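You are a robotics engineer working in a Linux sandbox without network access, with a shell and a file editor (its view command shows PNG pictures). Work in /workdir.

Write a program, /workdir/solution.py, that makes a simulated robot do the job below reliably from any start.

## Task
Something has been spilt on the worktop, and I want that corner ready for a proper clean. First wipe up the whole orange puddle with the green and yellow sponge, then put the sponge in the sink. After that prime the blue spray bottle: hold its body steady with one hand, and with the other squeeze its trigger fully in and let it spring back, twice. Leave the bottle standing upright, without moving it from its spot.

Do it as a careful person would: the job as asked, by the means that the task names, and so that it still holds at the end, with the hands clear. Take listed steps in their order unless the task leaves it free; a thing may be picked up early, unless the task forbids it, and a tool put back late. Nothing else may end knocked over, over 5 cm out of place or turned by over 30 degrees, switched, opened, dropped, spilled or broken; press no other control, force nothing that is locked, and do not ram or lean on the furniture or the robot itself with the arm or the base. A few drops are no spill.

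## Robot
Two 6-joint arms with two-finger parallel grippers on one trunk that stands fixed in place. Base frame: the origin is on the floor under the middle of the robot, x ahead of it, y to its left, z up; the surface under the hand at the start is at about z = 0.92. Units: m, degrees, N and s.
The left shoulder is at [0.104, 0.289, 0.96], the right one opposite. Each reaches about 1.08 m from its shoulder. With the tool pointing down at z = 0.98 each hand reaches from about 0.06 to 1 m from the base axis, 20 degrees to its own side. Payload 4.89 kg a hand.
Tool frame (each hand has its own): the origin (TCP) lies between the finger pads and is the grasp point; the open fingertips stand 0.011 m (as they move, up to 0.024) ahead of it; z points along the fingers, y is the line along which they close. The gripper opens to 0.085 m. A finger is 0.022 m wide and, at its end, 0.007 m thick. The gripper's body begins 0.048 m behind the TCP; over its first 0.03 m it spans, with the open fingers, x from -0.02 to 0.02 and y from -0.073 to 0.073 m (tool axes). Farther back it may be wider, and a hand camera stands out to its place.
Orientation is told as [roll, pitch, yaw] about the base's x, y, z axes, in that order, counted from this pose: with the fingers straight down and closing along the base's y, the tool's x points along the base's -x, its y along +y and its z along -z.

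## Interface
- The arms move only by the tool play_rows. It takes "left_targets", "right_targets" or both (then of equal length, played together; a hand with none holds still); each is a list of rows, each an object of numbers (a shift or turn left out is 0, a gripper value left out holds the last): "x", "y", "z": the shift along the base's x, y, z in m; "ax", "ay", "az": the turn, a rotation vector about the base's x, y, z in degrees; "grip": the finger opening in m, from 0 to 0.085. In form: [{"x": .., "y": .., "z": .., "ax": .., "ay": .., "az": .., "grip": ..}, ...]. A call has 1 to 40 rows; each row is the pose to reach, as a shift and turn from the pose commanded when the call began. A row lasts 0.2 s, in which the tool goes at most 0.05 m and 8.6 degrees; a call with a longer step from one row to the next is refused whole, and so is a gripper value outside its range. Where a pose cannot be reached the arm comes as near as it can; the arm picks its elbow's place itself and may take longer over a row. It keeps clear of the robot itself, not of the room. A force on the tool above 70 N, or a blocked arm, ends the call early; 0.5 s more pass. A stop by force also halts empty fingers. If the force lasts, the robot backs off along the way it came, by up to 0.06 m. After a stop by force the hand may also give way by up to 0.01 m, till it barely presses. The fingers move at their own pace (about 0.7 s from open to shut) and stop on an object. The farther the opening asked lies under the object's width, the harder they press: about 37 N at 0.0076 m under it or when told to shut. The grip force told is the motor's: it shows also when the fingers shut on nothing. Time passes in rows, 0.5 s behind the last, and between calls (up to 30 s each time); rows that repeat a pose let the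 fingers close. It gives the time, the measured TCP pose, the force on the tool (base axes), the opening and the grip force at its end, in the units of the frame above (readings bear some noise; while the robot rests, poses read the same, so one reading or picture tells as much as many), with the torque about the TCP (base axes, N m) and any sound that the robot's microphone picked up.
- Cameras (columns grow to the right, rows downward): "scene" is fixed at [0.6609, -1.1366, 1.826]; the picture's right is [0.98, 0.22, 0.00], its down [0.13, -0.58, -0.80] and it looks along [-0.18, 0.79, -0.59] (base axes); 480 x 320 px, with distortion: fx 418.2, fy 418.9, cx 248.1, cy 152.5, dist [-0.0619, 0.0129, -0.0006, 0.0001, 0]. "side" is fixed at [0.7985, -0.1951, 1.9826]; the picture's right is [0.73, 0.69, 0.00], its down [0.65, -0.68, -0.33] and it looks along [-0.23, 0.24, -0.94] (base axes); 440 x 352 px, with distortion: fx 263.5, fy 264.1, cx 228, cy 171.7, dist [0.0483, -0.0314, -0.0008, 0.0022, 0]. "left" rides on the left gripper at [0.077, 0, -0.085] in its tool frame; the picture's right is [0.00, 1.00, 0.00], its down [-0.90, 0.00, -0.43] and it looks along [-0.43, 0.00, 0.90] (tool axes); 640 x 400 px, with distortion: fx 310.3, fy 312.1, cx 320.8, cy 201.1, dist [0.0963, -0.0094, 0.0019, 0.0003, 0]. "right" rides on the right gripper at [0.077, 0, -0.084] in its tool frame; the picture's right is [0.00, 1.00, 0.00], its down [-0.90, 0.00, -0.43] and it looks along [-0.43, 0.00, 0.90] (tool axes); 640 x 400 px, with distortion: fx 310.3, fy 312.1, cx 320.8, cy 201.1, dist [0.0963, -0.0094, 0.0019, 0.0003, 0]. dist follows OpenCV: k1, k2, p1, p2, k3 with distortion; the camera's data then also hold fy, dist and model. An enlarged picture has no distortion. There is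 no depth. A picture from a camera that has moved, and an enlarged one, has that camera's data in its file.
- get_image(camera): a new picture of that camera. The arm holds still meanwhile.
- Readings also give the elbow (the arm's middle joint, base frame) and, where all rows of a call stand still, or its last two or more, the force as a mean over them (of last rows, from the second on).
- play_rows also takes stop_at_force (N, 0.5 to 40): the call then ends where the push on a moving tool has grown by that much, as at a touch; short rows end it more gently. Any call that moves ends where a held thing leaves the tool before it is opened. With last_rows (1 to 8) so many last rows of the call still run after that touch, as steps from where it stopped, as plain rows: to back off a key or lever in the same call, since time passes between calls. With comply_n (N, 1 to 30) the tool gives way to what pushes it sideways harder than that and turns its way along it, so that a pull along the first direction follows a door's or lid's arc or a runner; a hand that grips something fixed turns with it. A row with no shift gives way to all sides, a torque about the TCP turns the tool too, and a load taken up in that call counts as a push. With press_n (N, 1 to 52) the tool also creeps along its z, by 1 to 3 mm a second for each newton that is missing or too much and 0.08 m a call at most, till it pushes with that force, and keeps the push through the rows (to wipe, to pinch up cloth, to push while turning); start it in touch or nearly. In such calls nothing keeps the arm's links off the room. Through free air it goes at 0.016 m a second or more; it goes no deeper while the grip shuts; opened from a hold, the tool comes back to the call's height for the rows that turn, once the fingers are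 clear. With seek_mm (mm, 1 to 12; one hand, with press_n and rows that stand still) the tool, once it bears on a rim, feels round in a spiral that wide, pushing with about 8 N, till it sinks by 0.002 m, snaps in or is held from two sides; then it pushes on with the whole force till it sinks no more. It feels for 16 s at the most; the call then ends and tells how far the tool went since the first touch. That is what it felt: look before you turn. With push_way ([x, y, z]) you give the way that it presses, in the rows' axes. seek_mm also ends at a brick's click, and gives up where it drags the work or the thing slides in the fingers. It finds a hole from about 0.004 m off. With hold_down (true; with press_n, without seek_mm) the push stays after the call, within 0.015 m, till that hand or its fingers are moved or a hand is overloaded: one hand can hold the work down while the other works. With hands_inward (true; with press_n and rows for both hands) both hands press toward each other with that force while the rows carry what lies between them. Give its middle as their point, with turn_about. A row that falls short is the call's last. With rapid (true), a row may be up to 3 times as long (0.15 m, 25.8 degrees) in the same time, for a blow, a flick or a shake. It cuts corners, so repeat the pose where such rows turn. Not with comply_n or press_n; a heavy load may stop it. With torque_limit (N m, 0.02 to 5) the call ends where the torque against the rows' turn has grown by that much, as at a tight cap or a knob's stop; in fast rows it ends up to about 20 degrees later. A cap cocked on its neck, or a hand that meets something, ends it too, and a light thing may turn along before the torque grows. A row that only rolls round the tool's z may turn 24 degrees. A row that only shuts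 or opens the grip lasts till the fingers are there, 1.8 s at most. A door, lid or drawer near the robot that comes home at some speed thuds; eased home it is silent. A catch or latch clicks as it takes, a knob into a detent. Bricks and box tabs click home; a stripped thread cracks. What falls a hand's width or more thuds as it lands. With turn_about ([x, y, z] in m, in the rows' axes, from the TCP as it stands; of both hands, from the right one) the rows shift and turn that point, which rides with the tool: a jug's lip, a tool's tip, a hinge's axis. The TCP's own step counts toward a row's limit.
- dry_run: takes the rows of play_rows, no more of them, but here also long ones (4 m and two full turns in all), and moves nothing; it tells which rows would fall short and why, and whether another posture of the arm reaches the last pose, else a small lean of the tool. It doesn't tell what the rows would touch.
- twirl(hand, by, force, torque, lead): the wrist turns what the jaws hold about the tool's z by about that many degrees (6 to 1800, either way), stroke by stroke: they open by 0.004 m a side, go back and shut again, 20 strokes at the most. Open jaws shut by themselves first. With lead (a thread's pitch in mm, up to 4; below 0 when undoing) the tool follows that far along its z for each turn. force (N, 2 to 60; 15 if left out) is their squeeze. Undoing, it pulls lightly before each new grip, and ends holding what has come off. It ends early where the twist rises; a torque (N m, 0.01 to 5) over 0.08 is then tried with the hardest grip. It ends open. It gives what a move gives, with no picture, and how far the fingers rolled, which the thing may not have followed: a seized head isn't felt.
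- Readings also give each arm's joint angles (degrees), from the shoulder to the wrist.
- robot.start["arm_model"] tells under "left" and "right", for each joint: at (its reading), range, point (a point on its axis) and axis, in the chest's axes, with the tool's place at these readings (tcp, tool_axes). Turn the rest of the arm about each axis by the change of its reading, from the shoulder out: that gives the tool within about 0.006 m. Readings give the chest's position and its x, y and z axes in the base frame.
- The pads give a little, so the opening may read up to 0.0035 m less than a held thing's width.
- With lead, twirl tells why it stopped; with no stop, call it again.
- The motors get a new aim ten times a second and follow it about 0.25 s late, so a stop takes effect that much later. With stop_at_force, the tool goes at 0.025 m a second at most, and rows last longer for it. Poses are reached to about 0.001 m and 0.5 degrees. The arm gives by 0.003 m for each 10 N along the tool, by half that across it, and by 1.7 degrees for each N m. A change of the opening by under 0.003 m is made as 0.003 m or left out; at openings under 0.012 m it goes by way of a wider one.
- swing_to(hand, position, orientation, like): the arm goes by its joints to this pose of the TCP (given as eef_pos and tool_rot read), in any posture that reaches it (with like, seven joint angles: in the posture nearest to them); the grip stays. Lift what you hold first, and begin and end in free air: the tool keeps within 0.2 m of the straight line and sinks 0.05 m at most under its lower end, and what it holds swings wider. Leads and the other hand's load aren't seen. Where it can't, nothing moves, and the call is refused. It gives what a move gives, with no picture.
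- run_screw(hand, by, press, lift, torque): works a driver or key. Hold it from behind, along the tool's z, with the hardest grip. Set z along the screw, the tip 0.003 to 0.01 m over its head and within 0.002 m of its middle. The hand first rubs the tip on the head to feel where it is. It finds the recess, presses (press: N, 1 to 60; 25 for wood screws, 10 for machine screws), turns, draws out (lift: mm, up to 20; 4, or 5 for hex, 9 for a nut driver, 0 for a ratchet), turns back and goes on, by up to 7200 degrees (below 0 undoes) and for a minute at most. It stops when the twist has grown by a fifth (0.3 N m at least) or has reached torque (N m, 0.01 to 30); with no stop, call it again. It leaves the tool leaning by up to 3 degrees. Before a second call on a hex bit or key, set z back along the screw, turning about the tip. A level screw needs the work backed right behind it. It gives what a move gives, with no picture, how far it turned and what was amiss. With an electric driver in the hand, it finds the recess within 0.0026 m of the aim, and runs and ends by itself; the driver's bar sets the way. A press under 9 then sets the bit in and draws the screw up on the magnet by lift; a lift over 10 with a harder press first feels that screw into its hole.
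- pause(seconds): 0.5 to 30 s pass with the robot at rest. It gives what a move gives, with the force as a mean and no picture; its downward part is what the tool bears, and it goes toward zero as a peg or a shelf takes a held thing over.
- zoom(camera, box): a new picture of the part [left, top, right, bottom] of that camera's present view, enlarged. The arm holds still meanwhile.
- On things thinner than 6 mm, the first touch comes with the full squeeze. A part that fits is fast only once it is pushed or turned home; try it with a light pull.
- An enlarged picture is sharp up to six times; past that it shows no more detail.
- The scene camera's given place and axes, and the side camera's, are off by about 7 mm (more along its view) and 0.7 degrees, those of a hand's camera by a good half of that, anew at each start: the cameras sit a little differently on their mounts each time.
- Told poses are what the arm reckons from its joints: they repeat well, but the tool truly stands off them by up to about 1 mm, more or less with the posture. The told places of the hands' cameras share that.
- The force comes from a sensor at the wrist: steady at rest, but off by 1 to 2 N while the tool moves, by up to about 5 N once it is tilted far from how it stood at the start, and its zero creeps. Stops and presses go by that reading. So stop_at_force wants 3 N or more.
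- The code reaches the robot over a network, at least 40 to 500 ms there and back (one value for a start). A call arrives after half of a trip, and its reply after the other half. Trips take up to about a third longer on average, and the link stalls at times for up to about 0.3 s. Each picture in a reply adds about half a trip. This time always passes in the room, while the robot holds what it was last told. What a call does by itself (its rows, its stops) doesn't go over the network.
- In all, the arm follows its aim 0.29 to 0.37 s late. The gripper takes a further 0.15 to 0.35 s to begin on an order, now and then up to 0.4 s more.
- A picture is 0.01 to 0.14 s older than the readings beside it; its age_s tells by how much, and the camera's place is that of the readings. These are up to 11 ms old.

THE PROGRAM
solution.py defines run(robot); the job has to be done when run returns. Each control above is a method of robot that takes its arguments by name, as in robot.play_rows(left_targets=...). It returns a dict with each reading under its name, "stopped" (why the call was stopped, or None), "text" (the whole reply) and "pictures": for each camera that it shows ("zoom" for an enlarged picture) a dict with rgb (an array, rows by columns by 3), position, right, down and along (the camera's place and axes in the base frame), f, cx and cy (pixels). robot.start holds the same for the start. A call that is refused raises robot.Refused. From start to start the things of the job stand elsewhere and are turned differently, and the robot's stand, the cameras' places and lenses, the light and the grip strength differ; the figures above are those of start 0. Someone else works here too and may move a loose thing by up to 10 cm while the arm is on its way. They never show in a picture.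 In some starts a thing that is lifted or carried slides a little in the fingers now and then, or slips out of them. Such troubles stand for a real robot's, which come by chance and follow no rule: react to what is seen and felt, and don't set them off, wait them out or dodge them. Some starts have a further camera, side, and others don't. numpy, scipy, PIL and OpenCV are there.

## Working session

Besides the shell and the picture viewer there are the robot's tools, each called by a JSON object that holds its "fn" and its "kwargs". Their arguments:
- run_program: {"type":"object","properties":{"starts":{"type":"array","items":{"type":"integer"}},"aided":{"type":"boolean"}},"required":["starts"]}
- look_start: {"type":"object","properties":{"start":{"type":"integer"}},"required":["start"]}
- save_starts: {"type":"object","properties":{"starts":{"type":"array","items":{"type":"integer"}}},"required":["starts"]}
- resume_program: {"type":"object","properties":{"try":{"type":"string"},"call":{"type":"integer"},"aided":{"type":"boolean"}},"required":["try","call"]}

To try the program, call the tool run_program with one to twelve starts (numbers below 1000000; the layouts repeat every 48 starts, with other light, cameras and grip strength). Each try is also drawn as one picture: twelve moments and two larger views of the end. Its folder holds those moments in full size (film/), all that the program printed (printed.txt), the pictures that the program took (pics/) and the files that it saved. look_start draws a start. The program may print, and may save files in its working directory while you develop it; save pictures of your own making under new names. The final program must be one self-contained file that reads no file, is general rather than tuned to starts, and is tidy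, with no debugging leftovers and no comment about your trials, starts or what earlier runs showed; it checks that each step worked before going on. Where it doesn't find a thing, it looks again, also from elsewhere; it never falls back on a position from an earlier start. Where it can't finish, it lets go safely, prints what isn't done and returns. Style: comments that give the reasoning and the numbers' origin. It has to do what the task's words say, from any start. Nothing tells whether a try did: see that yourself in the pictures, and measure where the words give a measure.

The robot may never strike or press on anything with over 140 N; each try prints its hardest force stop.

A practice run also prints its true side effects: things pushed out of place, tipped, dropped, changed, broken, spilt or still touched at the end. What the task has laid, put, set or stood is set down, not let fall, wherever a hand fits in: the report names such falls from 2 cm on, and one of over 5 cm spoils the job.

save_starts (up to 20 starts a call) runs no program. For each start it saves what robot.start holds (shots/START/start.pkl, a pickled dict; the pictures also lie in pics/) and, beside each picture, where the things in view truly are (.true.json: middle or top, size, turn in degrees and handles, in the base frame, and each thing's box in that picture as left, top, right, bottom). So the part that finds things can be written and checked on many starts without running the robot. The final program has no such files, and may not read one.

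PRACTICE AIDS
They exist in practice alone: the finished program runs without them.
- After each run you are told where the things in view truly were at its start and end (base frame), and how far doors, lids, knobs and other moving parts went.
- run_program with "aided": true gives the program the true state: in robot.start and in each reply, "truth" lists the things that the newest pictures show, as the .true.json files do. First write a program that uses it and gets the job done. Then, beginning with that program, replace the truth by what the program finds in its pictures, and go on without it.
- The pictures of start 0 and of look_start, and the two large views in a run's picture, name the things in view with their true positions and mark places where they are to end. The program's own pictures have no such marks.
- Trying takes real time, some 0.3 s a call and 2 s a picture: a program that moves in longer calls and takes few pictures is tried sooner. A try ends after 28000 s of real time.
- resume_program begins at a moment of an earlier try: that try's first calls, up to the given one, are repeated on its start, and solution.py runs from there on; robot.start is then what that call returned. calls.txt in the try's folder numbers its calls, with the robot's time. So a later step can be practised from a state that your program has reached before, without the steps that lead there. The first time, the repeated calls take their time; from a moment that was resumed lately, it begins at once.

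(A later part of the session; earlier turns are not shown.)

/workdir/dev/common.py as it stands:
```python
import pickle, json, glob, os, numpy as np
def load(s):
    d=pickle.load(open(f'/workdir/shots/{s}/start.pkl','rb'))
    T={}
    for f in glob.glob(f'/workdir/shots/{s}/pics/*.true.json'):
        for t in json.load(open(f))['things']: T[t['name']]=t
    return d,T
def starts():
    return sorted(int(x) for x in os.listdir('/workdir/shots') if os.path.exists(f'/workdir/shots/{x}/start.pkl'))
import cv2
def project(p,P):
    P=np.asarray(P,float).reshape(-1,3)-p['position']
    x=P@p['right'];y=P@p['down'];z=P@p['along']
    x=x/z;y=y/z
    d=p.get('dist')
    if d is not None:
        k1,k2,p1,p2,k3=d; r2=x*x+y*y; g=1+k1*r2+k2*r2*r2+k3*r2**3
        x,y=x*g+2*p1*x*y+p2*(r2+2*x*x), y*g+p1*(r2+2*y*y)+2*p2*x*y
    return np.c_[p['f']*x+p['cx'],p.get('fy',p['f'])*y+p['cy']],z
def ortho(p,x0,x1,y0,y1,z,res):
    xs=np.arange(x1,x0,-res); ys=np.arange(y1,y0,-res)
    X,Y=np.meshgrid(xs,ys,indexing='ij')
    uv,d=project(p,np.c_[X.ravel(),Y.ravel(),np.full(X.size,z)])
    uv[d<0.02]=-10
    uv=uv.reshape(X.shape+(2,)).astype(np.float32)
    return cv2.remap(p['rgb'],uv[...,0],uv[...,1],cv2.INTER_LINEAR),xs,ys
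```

View /workdir/dev/a.png

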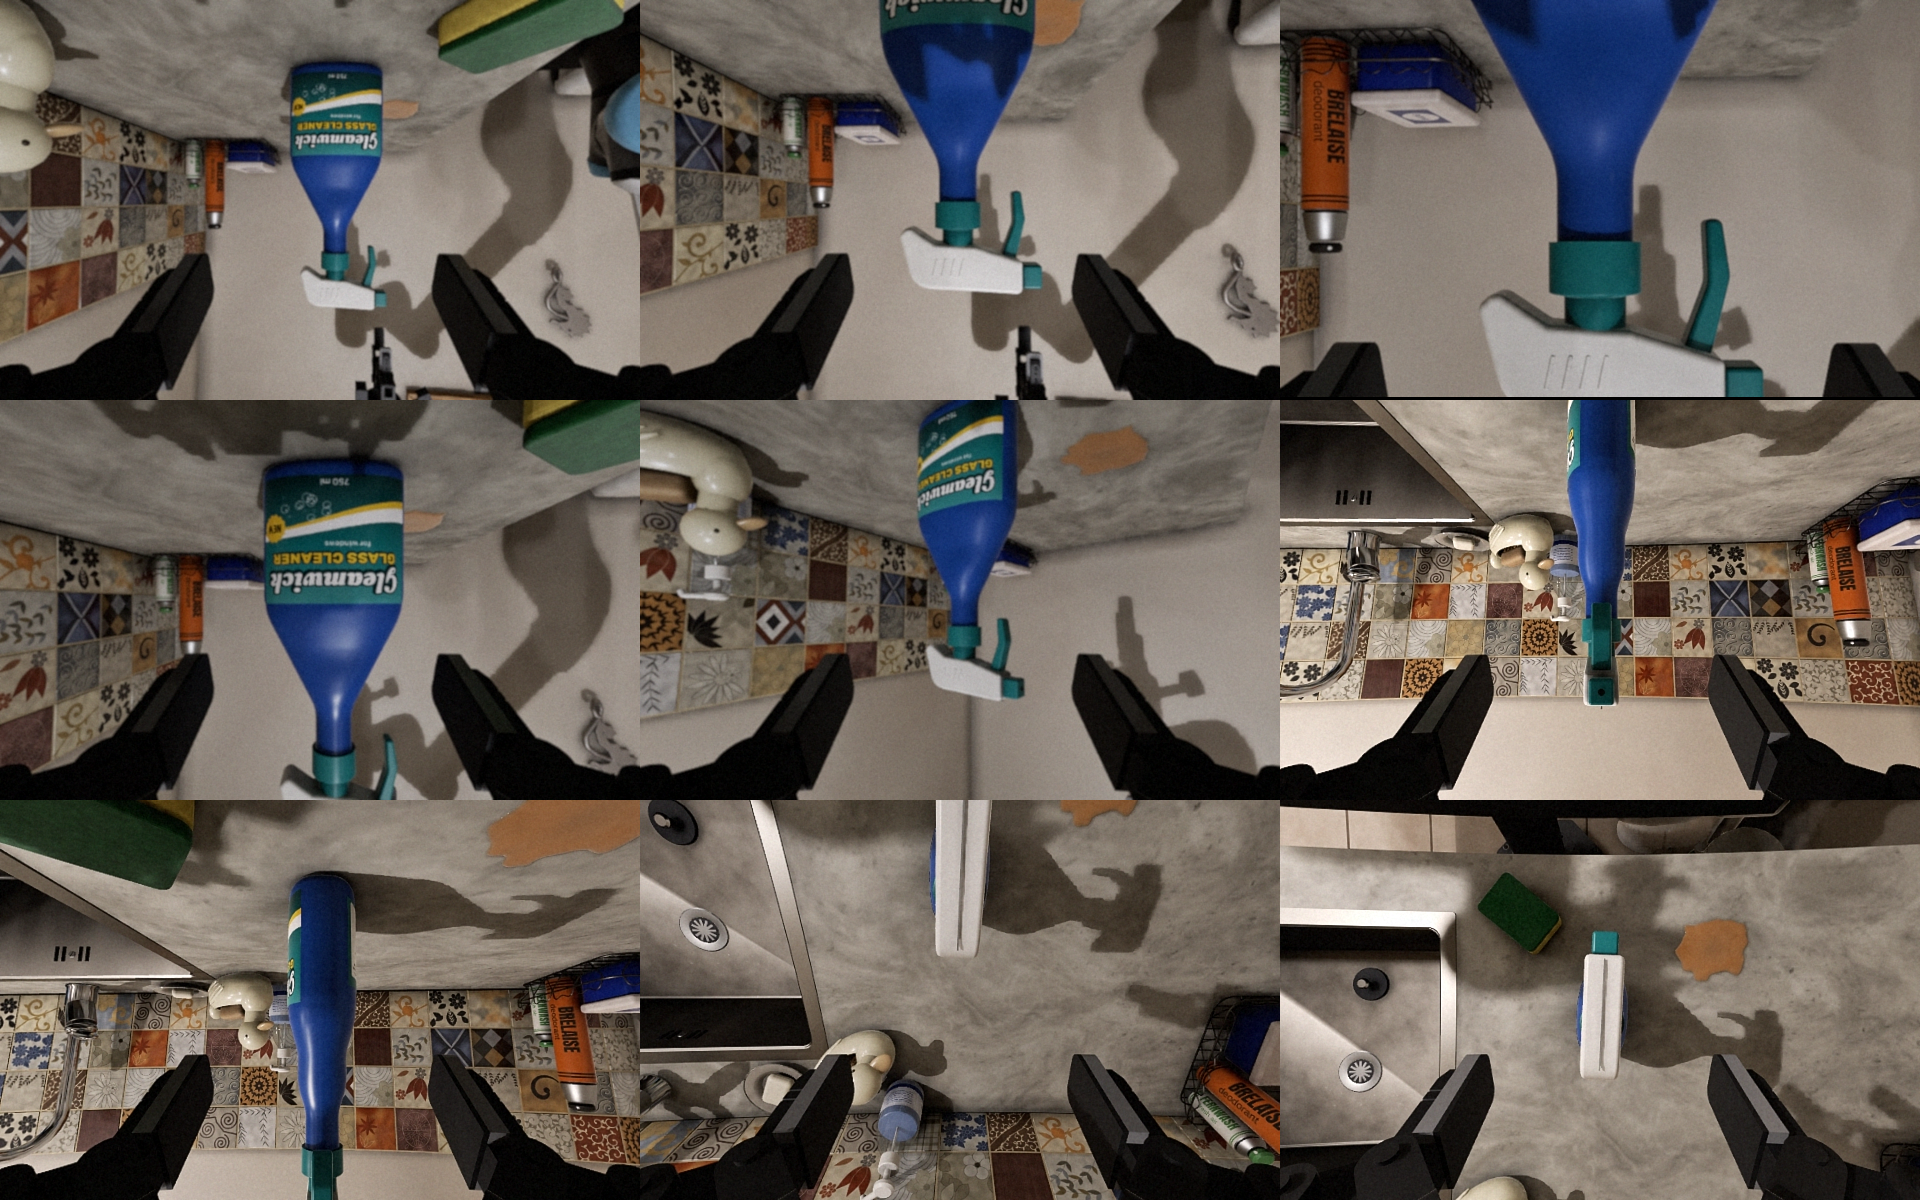

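View /workdir/dev/b.png

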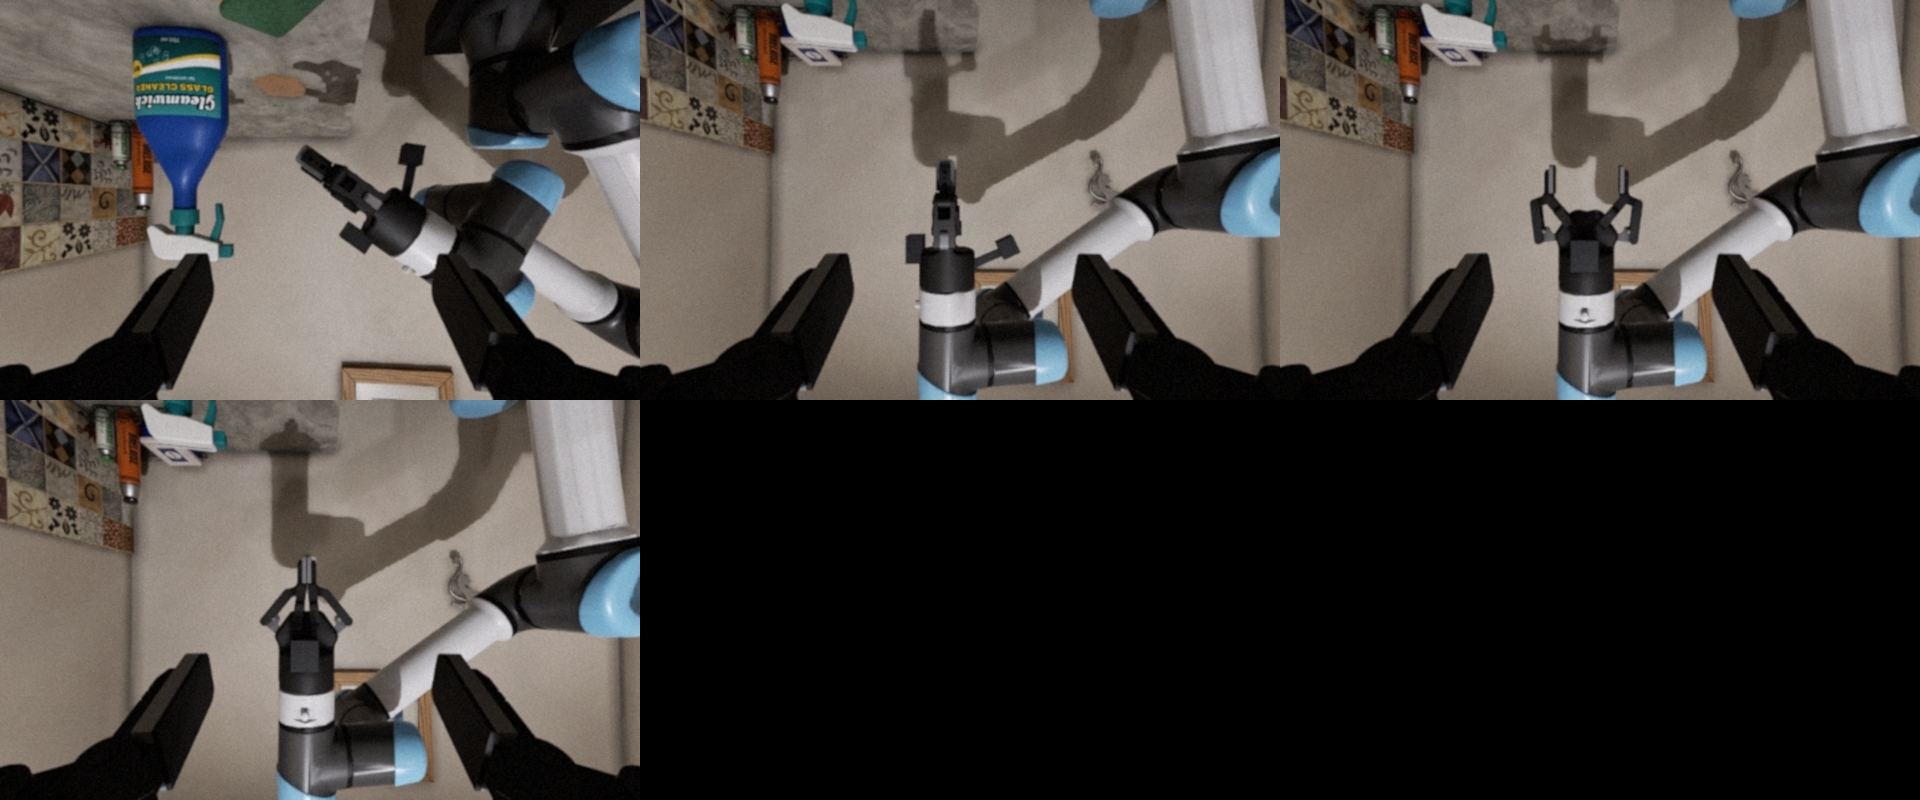

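```bash
cd /workdir/dev && cat >> common.py <<'E'
from PIL import Image, ImageDraw
def rectify(p,O,U,V,u0,u1,v0,v1,res,grid=0.01,lab=0.02):
    us=np.arange(u0,u1,res); vs=np.arange(v1,v0,-res)
    UU,VV=np.meshgrid(us,vs)
    P=np.array(O)+UU[...,None]*np.array(U)+VV[...,None]*np.array(V)
    uv,d=project(p,P); uv=uv.reshape(UU.shape+(2,)).astype(np.float32)
    a=cv2.remap(p['rgb'],uv[...,0],uv[...,1],cv2.INTER_CUBIC)
    a=(255*(a/255.)**0.7).astype(np.uint8)
    im=Image.fromarray(a); D=ImageDraw.Draw(im,'RGBA')
    for u in np.arange(np.ceil(u0/grid),u1/grid)*grid:
        x=(u-u0)/res; D.line([(x,0),(x,im.height)],fill=(255,255,0,60))
        if abs(u/lab-round(u/lab))<1e-3: D.text((x+1,0),'%d'%round(u*1000),fill='red')
    for v in np.arange(np.ceil(v0/grid),v1/grid)*grid:
        y=(v1-v)/res; D.line([(0,y),(im.width,y)],fill=(255,255,0,60))
        if abs(v/lab-round(v/lab))<1e-3: D.text((0,y),'%d'%round(v*1000),fill='red')
    return im
def hcat(ims):
    o=Image.new('RGB',(sum(i.width for i in ims),max(i.height for i in ims))); x=0
    for i in ims:o.paste(i,(x,0));x+=i.width
    return o
def vcat(ims):
    o=Image.new('RGB',(max(i.width for i in ims),sum(i.height for i in ims))); x=0
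    for i in ims:o.paste(i,(0,x));x+=i.height
    return o
E
python3 -c "
from common import *
S=pickle.load(open('../runs/004_start0/shots0.pkl','rb'))
a=np.radians(-3); U=[-np.cos(a),-np.sin(a),0]; W=[-np.sin(a),np.cos(a),0]
O=np.array([0.541,0.221,0.92])+0.0*np.array(U)
hcat([rectify(S[n],O,U,[0,0,1],-0.07,0.07,-0.01,0.29,0.0003) for n in['side_far','side_head','side_body']]+[rectify(S['front_body'],O,W,[0,0,1],-0.04,0.04,-0.01,0.29,0.0003),rectify(S['front_head'],O+0.04*np.array(U),W,[0,0,1],-0.04,0.04,-0.01,0.29,0.0003)]).save('a.png')
O=[0.38,0.228,1.35]
hcat([rectify(S[n],O,[-1,0,0],[0,0,1],-0.13,0.2,-0.04,0.3,0.0005) for n in['gripper2']]+[rectify(S[n],O,[-1,0,0],[0,0,1],-0.1,0.1,-0.04,0.3,0.0005) for n in['gripper3','gripper4']]).save('b.png')
"
```

```text
(no output)
```

View /workdir/dev/a.png

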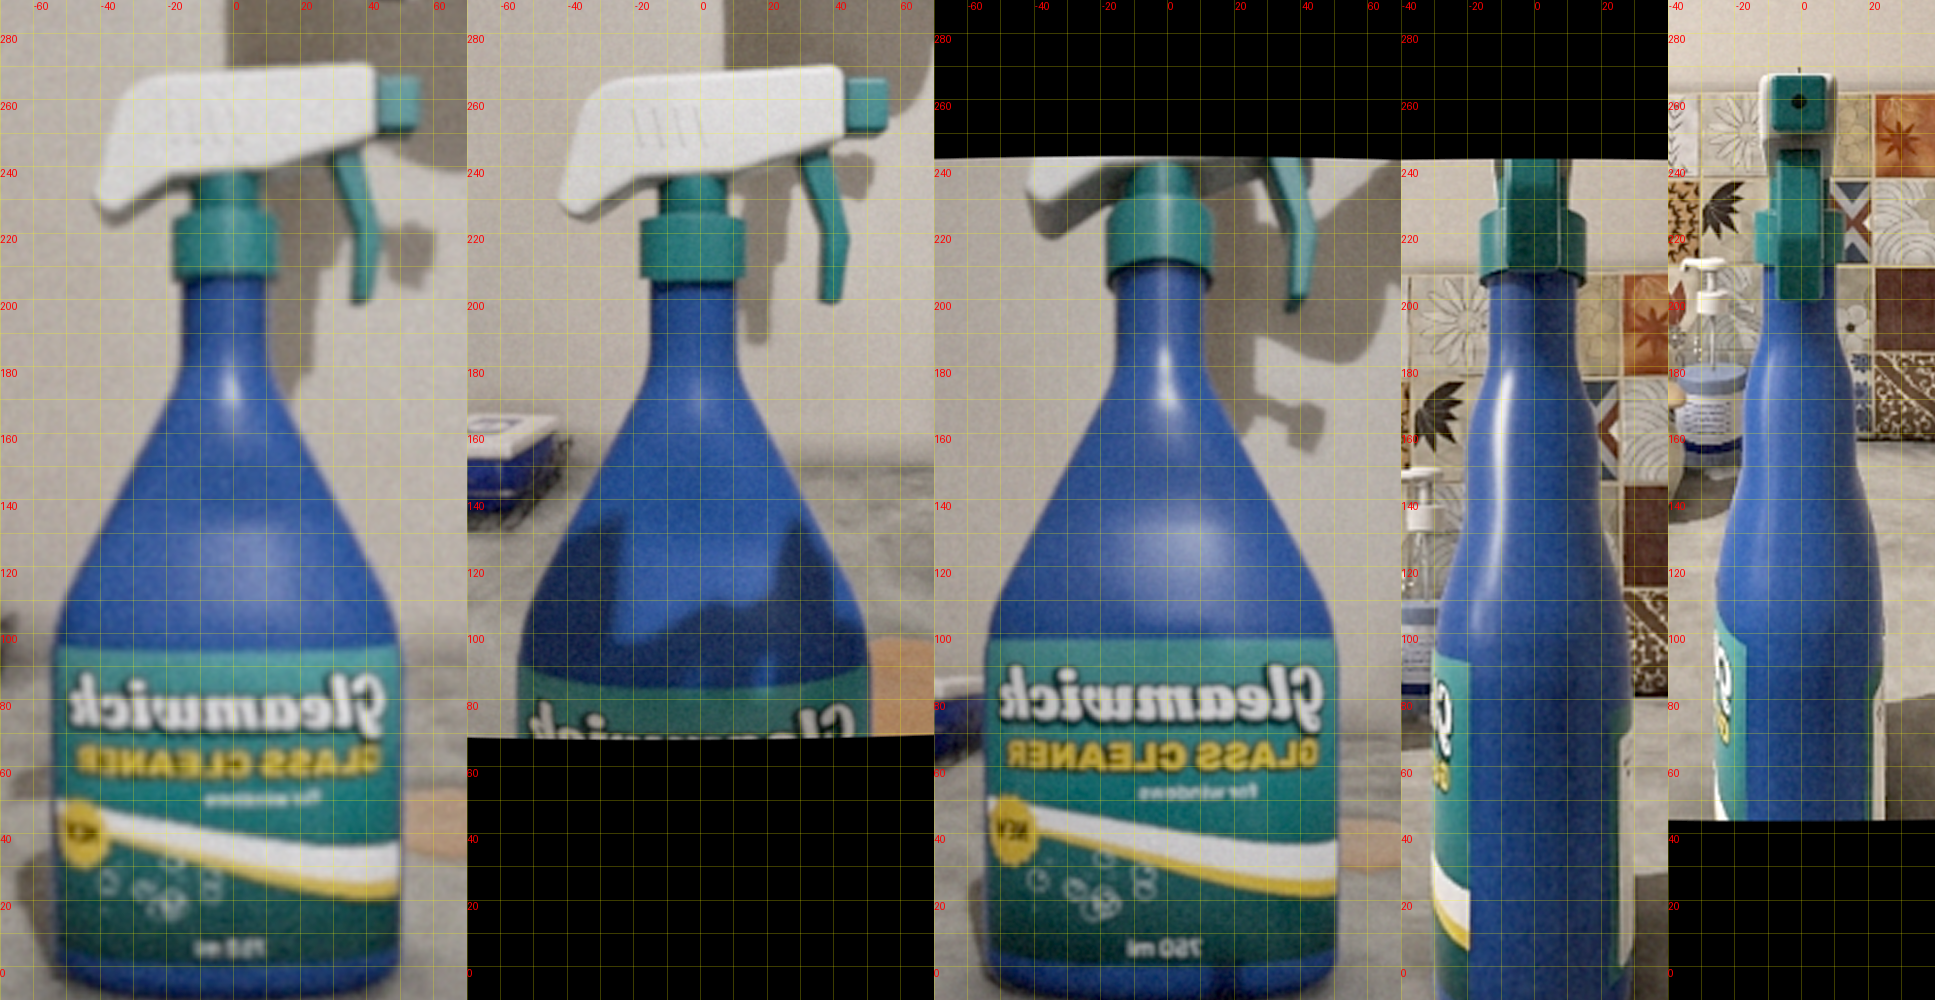

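View /workdir/dev/b.png

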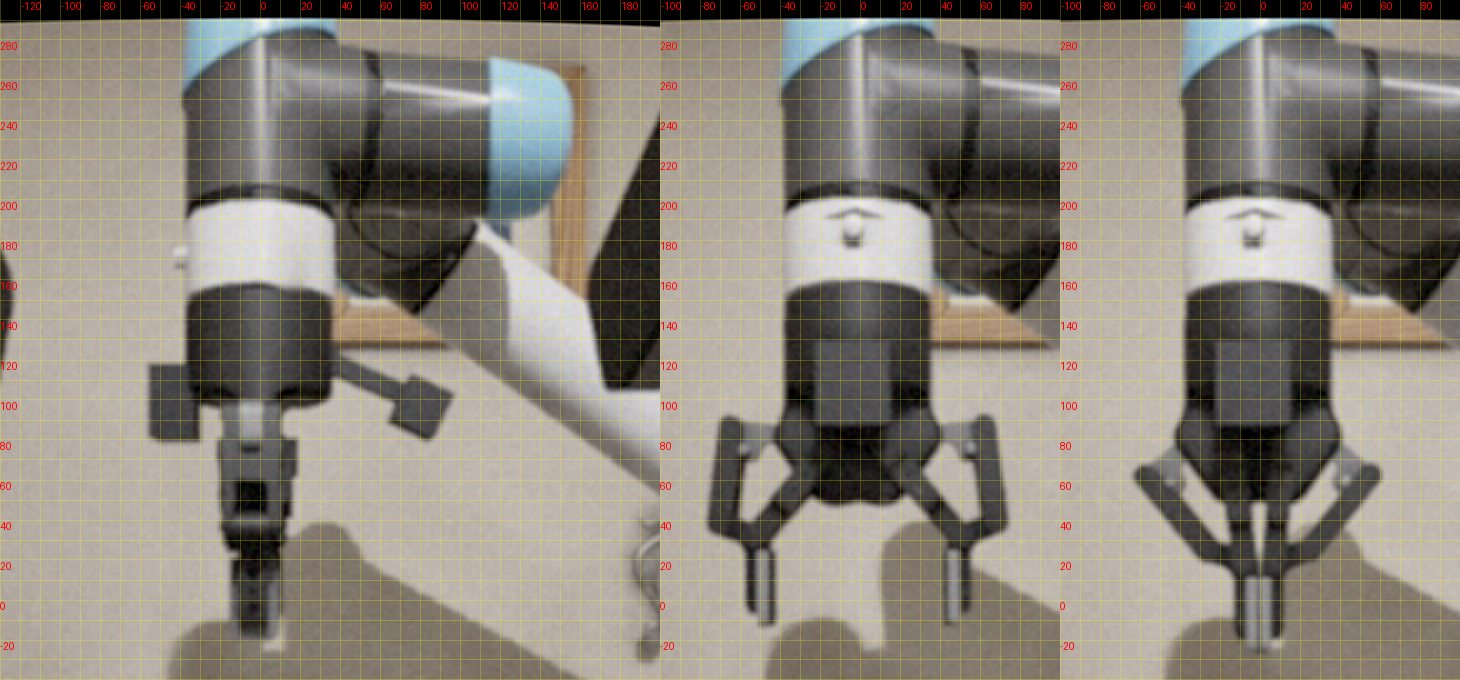

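```bash
cd /workdir/dev && python3 -c "
from common import *
seen={}
for s in starts():
    d,T=load(s); o=np.array(T['sink']['top']);o[2]=0
    for n,t in T.items():
        if n not in seen and 'centre' in t:
            seen[n]=1; print(n, np.round(np.array(t['centre'])-o,3), {k:(np.round(np.array(v)-o,3).tolist() if k in('handles','pivot') else v) for k,v in t.items() if k not in('name','centre','box','now')})
ims=[]
for s in [14,44,34,0]:
    d,T=load(s); o=np.array(T['sink']['top']);o[2]=0.92
    ims.append(rectify(d['pictures']['left'],o,[0,-1,0],[1,0,0],-0.72,-0.48,-0.28,-0.08,0.0005))
hcat(ims).save('a.png')
ims=[]
for s,c in [(6,'scene'),(36,'scene'),(47,'side'),(44,'scene'),(24,'scene'),(10,'scene')]:
    d,T=load(s); ims.append(Image.fromarray(d['pictures'][c]['rgb']).resize((640,440),Image.LANCZOS))
vcat([hcat(ims[:3]),hcat(ims[3:])]).save('b.png')
"
```

```text
sponge [-0.206  0.361  0.936] {'corners': [[0.46, 0.124, 0.923], [0.413, 0.162, 0.923], [0.356, 0.092, 0.949], [0.403, 0.054, 0.923]], 'top_z': 0.952}
glass cleaner spray [-0.073  0.474  1.055] {'size': [0.111, 0.058, 0.27], 'yaw': -3.0, 'tilt': 0, 'foot_top_z': [0.92, 1.19]}
glass cleaner spray trigger [-0.11   0.476  1.145] {'handles': [[-0.117, 0.476, 1.14]], 'moves': 'turns', 'axis': [-0.05, -1.0, 0.0], 'pivot': [-0.106, 0.475, 1.168], 'shut_open': [0.0, 20.0]}
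deodorant can button [0.23  0.875 1.134] {'handles': [[0.23, 0.875, 1.139]], 'moves': 'slides', 'axis': [0.0, 0.0, -1.0], 'shut_open': [0.0, 0.003]}
deodorant can [0.23  0.875 1.025] {'size': [0.045, 0.045, 0.203], 'yaw': -40.0, 'tilt': 0, 'foot_top_z': [0.924, 1.127]}
china duck [0.206 0.314 0.985] {'size': [0.183, 0.089, 0.13], 'yaw': -50.0, 'tilt': 0, 'foot_top_z': [0.92, 1.049]}
nail brush [0.213 0.304 0.966] {'size': [0.072, 0.03, 0.053], 'yaw': -50.0, 'tilt': 0, 'foot_top_z': [0.94, 0.993]}
tap lever [0.227 0.024 1.011] {'handles': [[0.188, 0.065, 1.023]], 'moves': 'turns', 'axis': [0.72, 0.69, 0.0], 'pivot': [0.24, 0.011, 1.004], 'shut_open': [0.0, 28.0]}
soap bar [0.259 0.182 0.937] {'size': [0.06, 0.038, 0.017], 'yaw': -26.0, 'tilt': 7, 'foot_top_z': [0.925, 0.949]}
hand soap bottle pump [0.288 0.376 1.084] {'handles': [[0.284, 0.381, 1.091]], 'moves': 'slides', 'axis': [0.0, 0.0, -1.0], 'shut_open': [0.0, 0.013]}
tap spout [ 0.227 -0.043  1.143] {'handles': [[0.214, -0.048, 1.21]], 'moves': 'turns', 'axis': [0.0, 0.0, 1.0], 'pivot': [0.272, -0.025, 0.92], 'shut_open': [0.0, -70.0]}
soap saucer [0.262 0.181 0.929] {'size': [0.104, 0.104, 0.018], 'yaw': -90.0, 'tilt': 0, 'foot_top_z': [0.92, 0.938]}
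cotton bud box lid [0.154 0.941 0.981] {'handles': [[0.106, 0.938, 0.98]], 'moves': 'turns', 'axis': [-0.07, 1.0, 0.0], 'pivot': [0.201, 0.944, 0.974], 'shut_open': [0.0, 110.0]}
hand soap bottle [0.284 0.381 0.991] {'size': [0.064, 0.064, 0.143], 'yaw': 40.0, 'tilt': 0, 'foot_top_z': [0.92, 1.063]}
cotton bud box [0.154 0.941 0.948] {'size': [0.13, 0.092, 0.048], 'yaw': -86.0, 'tilt': 0, 'foot_top_z': [0.924, 0.972]}
air freshener can button [0.281 0.872 1.034] {'handles': [[0.281, 0.872, 1.039]], 'moves': 'slides', 'axis': [0.0, 0.0, -1.0], 'shut_open': [0.0, 0.003]}
small tile brush [ 0.163 -0.382  0.943] {'size': [0.055, 0.028, 0.038], 'yaw': -80.0, 'tilt': 0, 'foot_top_z': [0.924, 0.962]}
tall beaker [ 0.23  -0.348  0.985] {'size': [0.08, 0.08, 0.122], 'yaw': -88.0, 'tilt': 0, 'foot_top_z': [0.924, 1.046]}
wire basket [0.201 0.93  0.943] {'size': [0.19, 0.222, 0.046], 'yaw': -90.0, 'tilt': 0, 'foot_top_z': [0.92, 0.966]}
air freshener can [0.281 0.871 0.975] {'size': [0.035, 0.035, 0.103], 'yaw': -40.0, 'tilt': 0, 'foot_top_z': [0.924, 1.027]}
sink plug [-0.12   0.019  0.75 ] {'size': [0.064, 0.064, 0.028], 'yaw': -90.0, 'tilt': 0, 'foot_top_z': [0.736, 0.764], 'handles': [[-0.12, 0.019, 0.759]]}
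```

View /workdir/dev/a.png

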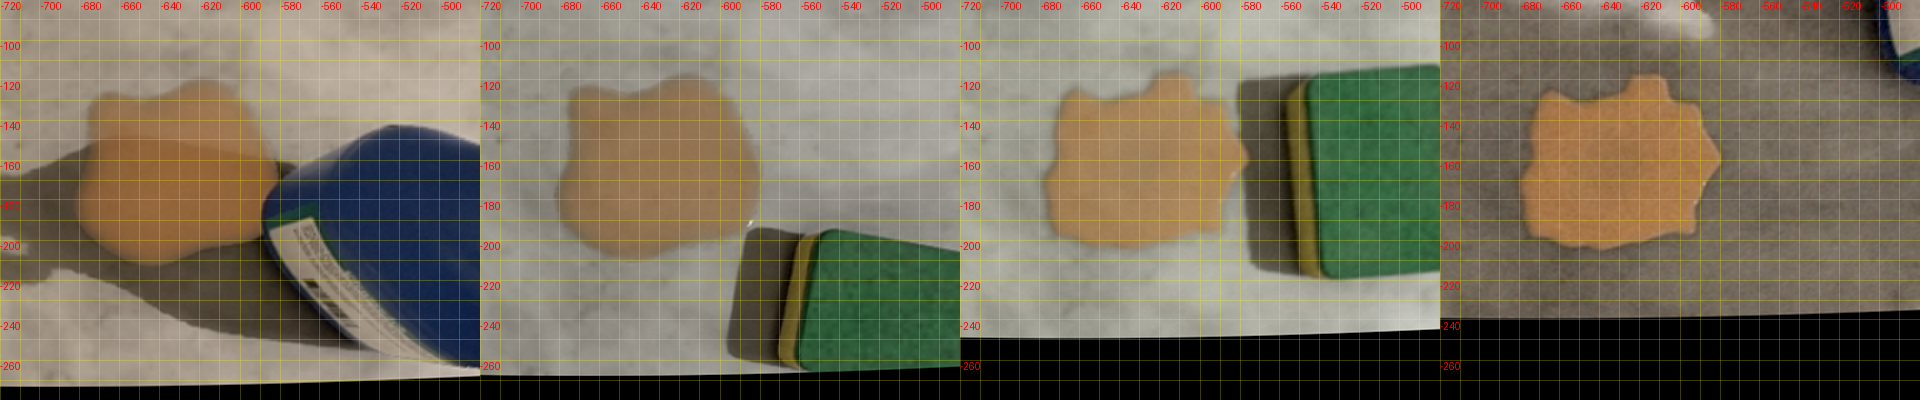

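View /workdir/dev/b.png

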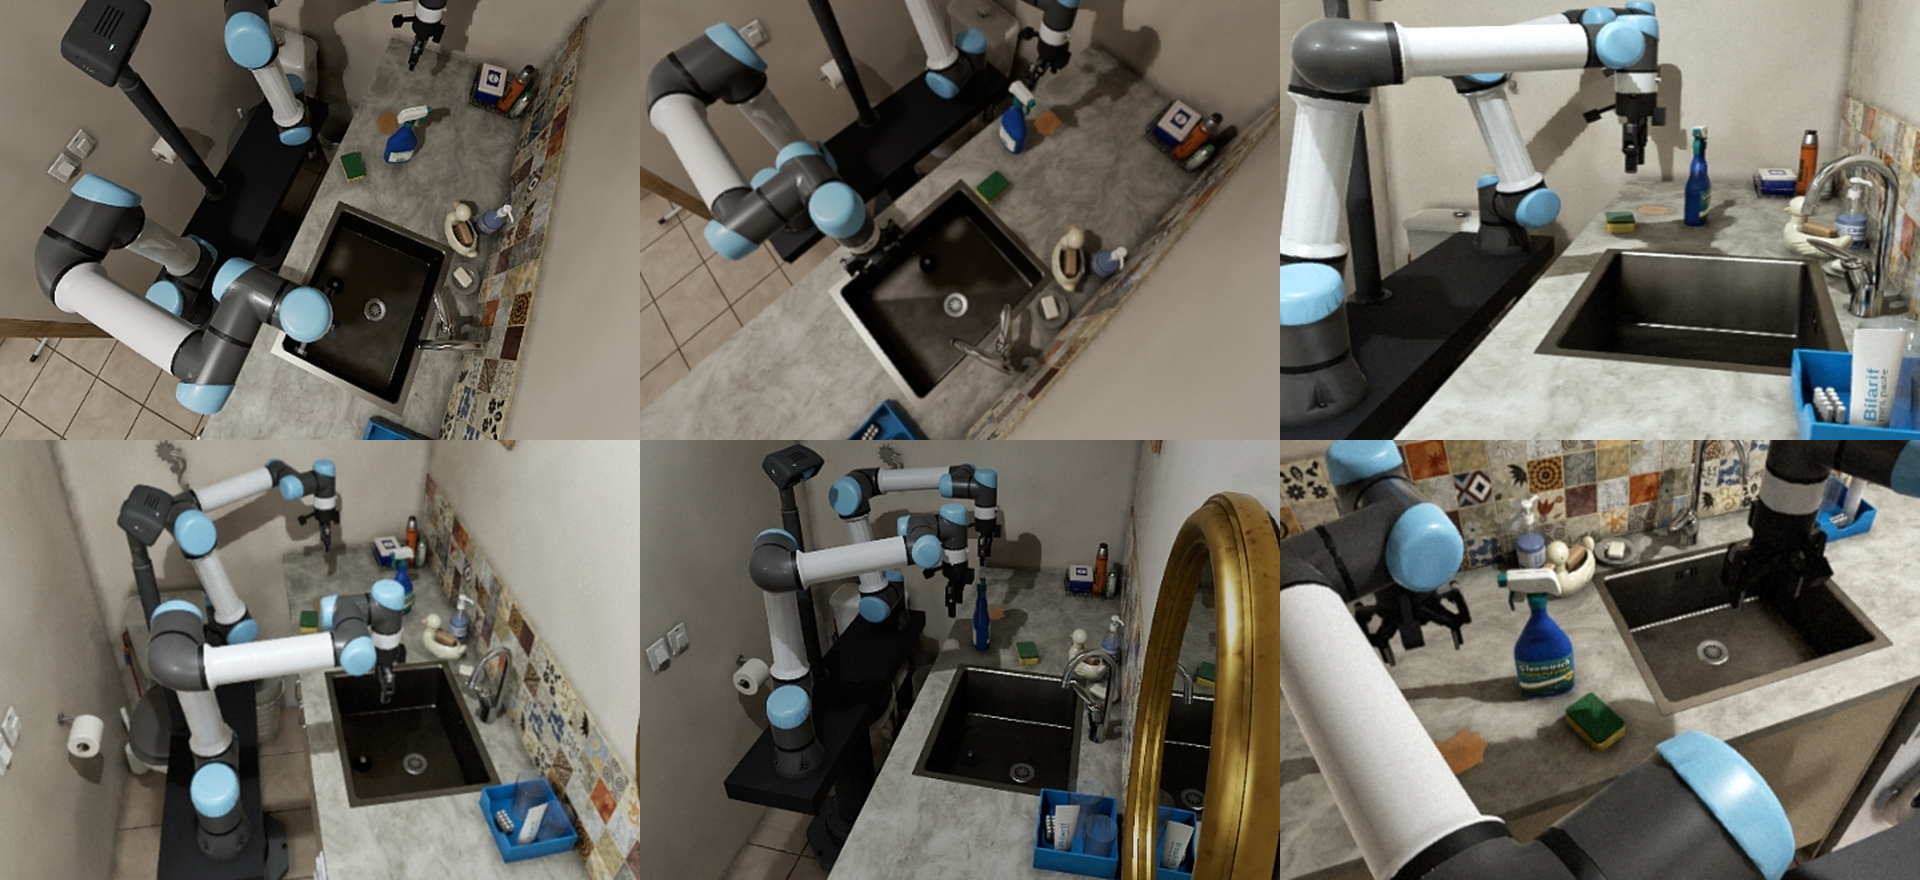

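```bash
cd /workdir/dev && cat >> common.py <<'E'
def ray(p,u,v):
    K=np.array([[p['f'],0,p['cx']],[0,p.get('fy',p['f']),p['cy']],[0,0,1]])
    x,y=cv2.undistortPoints(np.array([[[u,v]]],float),K,p.get('dist',np.zeros(5)))[0,0]
    d=x*p['right']+y*p['down']+p['along']; return np.array(p['position']),d/np.linalg.norm(d)
def tri(rays):
    A=sum(np.eye(3)-np.outer(d,d) for o,d in rays); b=sum((np.eye(3)-np.outer(d,d))@o for o,d in rays)
    return np.linalg.solve(A,b)
def hit(r,ax,val):
    o,d=r; return o+d*(val-o[ax])/d[ax]
E
python3 -c "
from common import *
def R(s,c,u,v,room=False):
    d,T=load(s); p=d['pictures'][c]; h,w=p['rgb'].shape[:2]
    o,dd=ray(p,u*w/640,v*h/440)
    if room: o=o-np.r_[T['sink']['top'][:2],0]
    return o,dd
print('pole base',hit(R(6,'scene',215,188),2,0.7975),hit(R(36,'scene',228,121),2,0.7975))
print('head',tri([R(6,'scene',103,42),R(24,'scene',150,25),R(44,'scene',145,72)]))
print('head corners',[hit(R(6,'scene',u,v),2,1.6).round(2) for u,v in[(85,2),(150,22),(118,83),(60,50)]])
print('platform',[hit(R(24,'scene',u,v),2,0.7975).round(3) for u,v in[(85,345),(190,363),(283,171)]])
print('spout tip',tri([R(47,'side',527,195,1),R(24,'scene',424,250,1),R(6,'scene',420,346,1),R(36,'scene',310,341,1)]))
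print('spout top',tri([R(47,'side',575,155,1),R(24,'scene',447,208,1)]))
print('back wall', hit(R(44,'scene',128,345),2,0).round(2),hit(R(6,'scene',40,355),2,0).round(2))
S=pickle.load(open('../runs/004_start0/shots0.pkl','rb'))
print('hook',tri([ray(S['side_far'],557,300),ray(S['gripper2'],461,180),ray(S['side_body'],603,330)]))
print('wall',hit(ray(S['side_far'],330+60,140),2,.92),hit(ray(S['gripper1'],300,138),2,.92),hit(ray(S['gripper1'],349,137),2,.92))
print('frame',hit(ray(S['gripper1'],343,365),1,.8),hit(ray(S['gripper1'],452,372),1,.8))
"
```

```text
pole base [-0.073962    0.00358643  0.7975    ] [-0.08356688 -0.00841124  0.7975    ]
head [-0.04454977 -0.00268532  1.53611455]
head corners [array([-0.03,  0.01,  1.6 ]), array([0.1 , 0.01, 1.6 ]), array([ 0.13, -0.11,  1.6 ]), array([-0.  , -0.09,  1.6 ])]
platform [array([-0.088, -0.566,  0.798]), array([ 0.233, -0.557,  0.798]), array([0.174, 0.525, 0.798])]
spout tip [ 0.1511766  -0.08728154  1.13854334]
spout top [ 0.20651806 -0.0644839   1.2225817 ]
back wall [-0.5   0.46  0.  ] [-0.94 -1.11  0.  ]
hook [-0.06390633  0.78769596  1.32341318]
wall [0.41327351 0.63355614 0.92      ] [0.47027149 0.81928072 0.92      ] [0.31641116 0.81562853 0.92      ]
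frame [0.33987195 0.8        1.60772376] [0.02451342 0.8        1.61349588]
```

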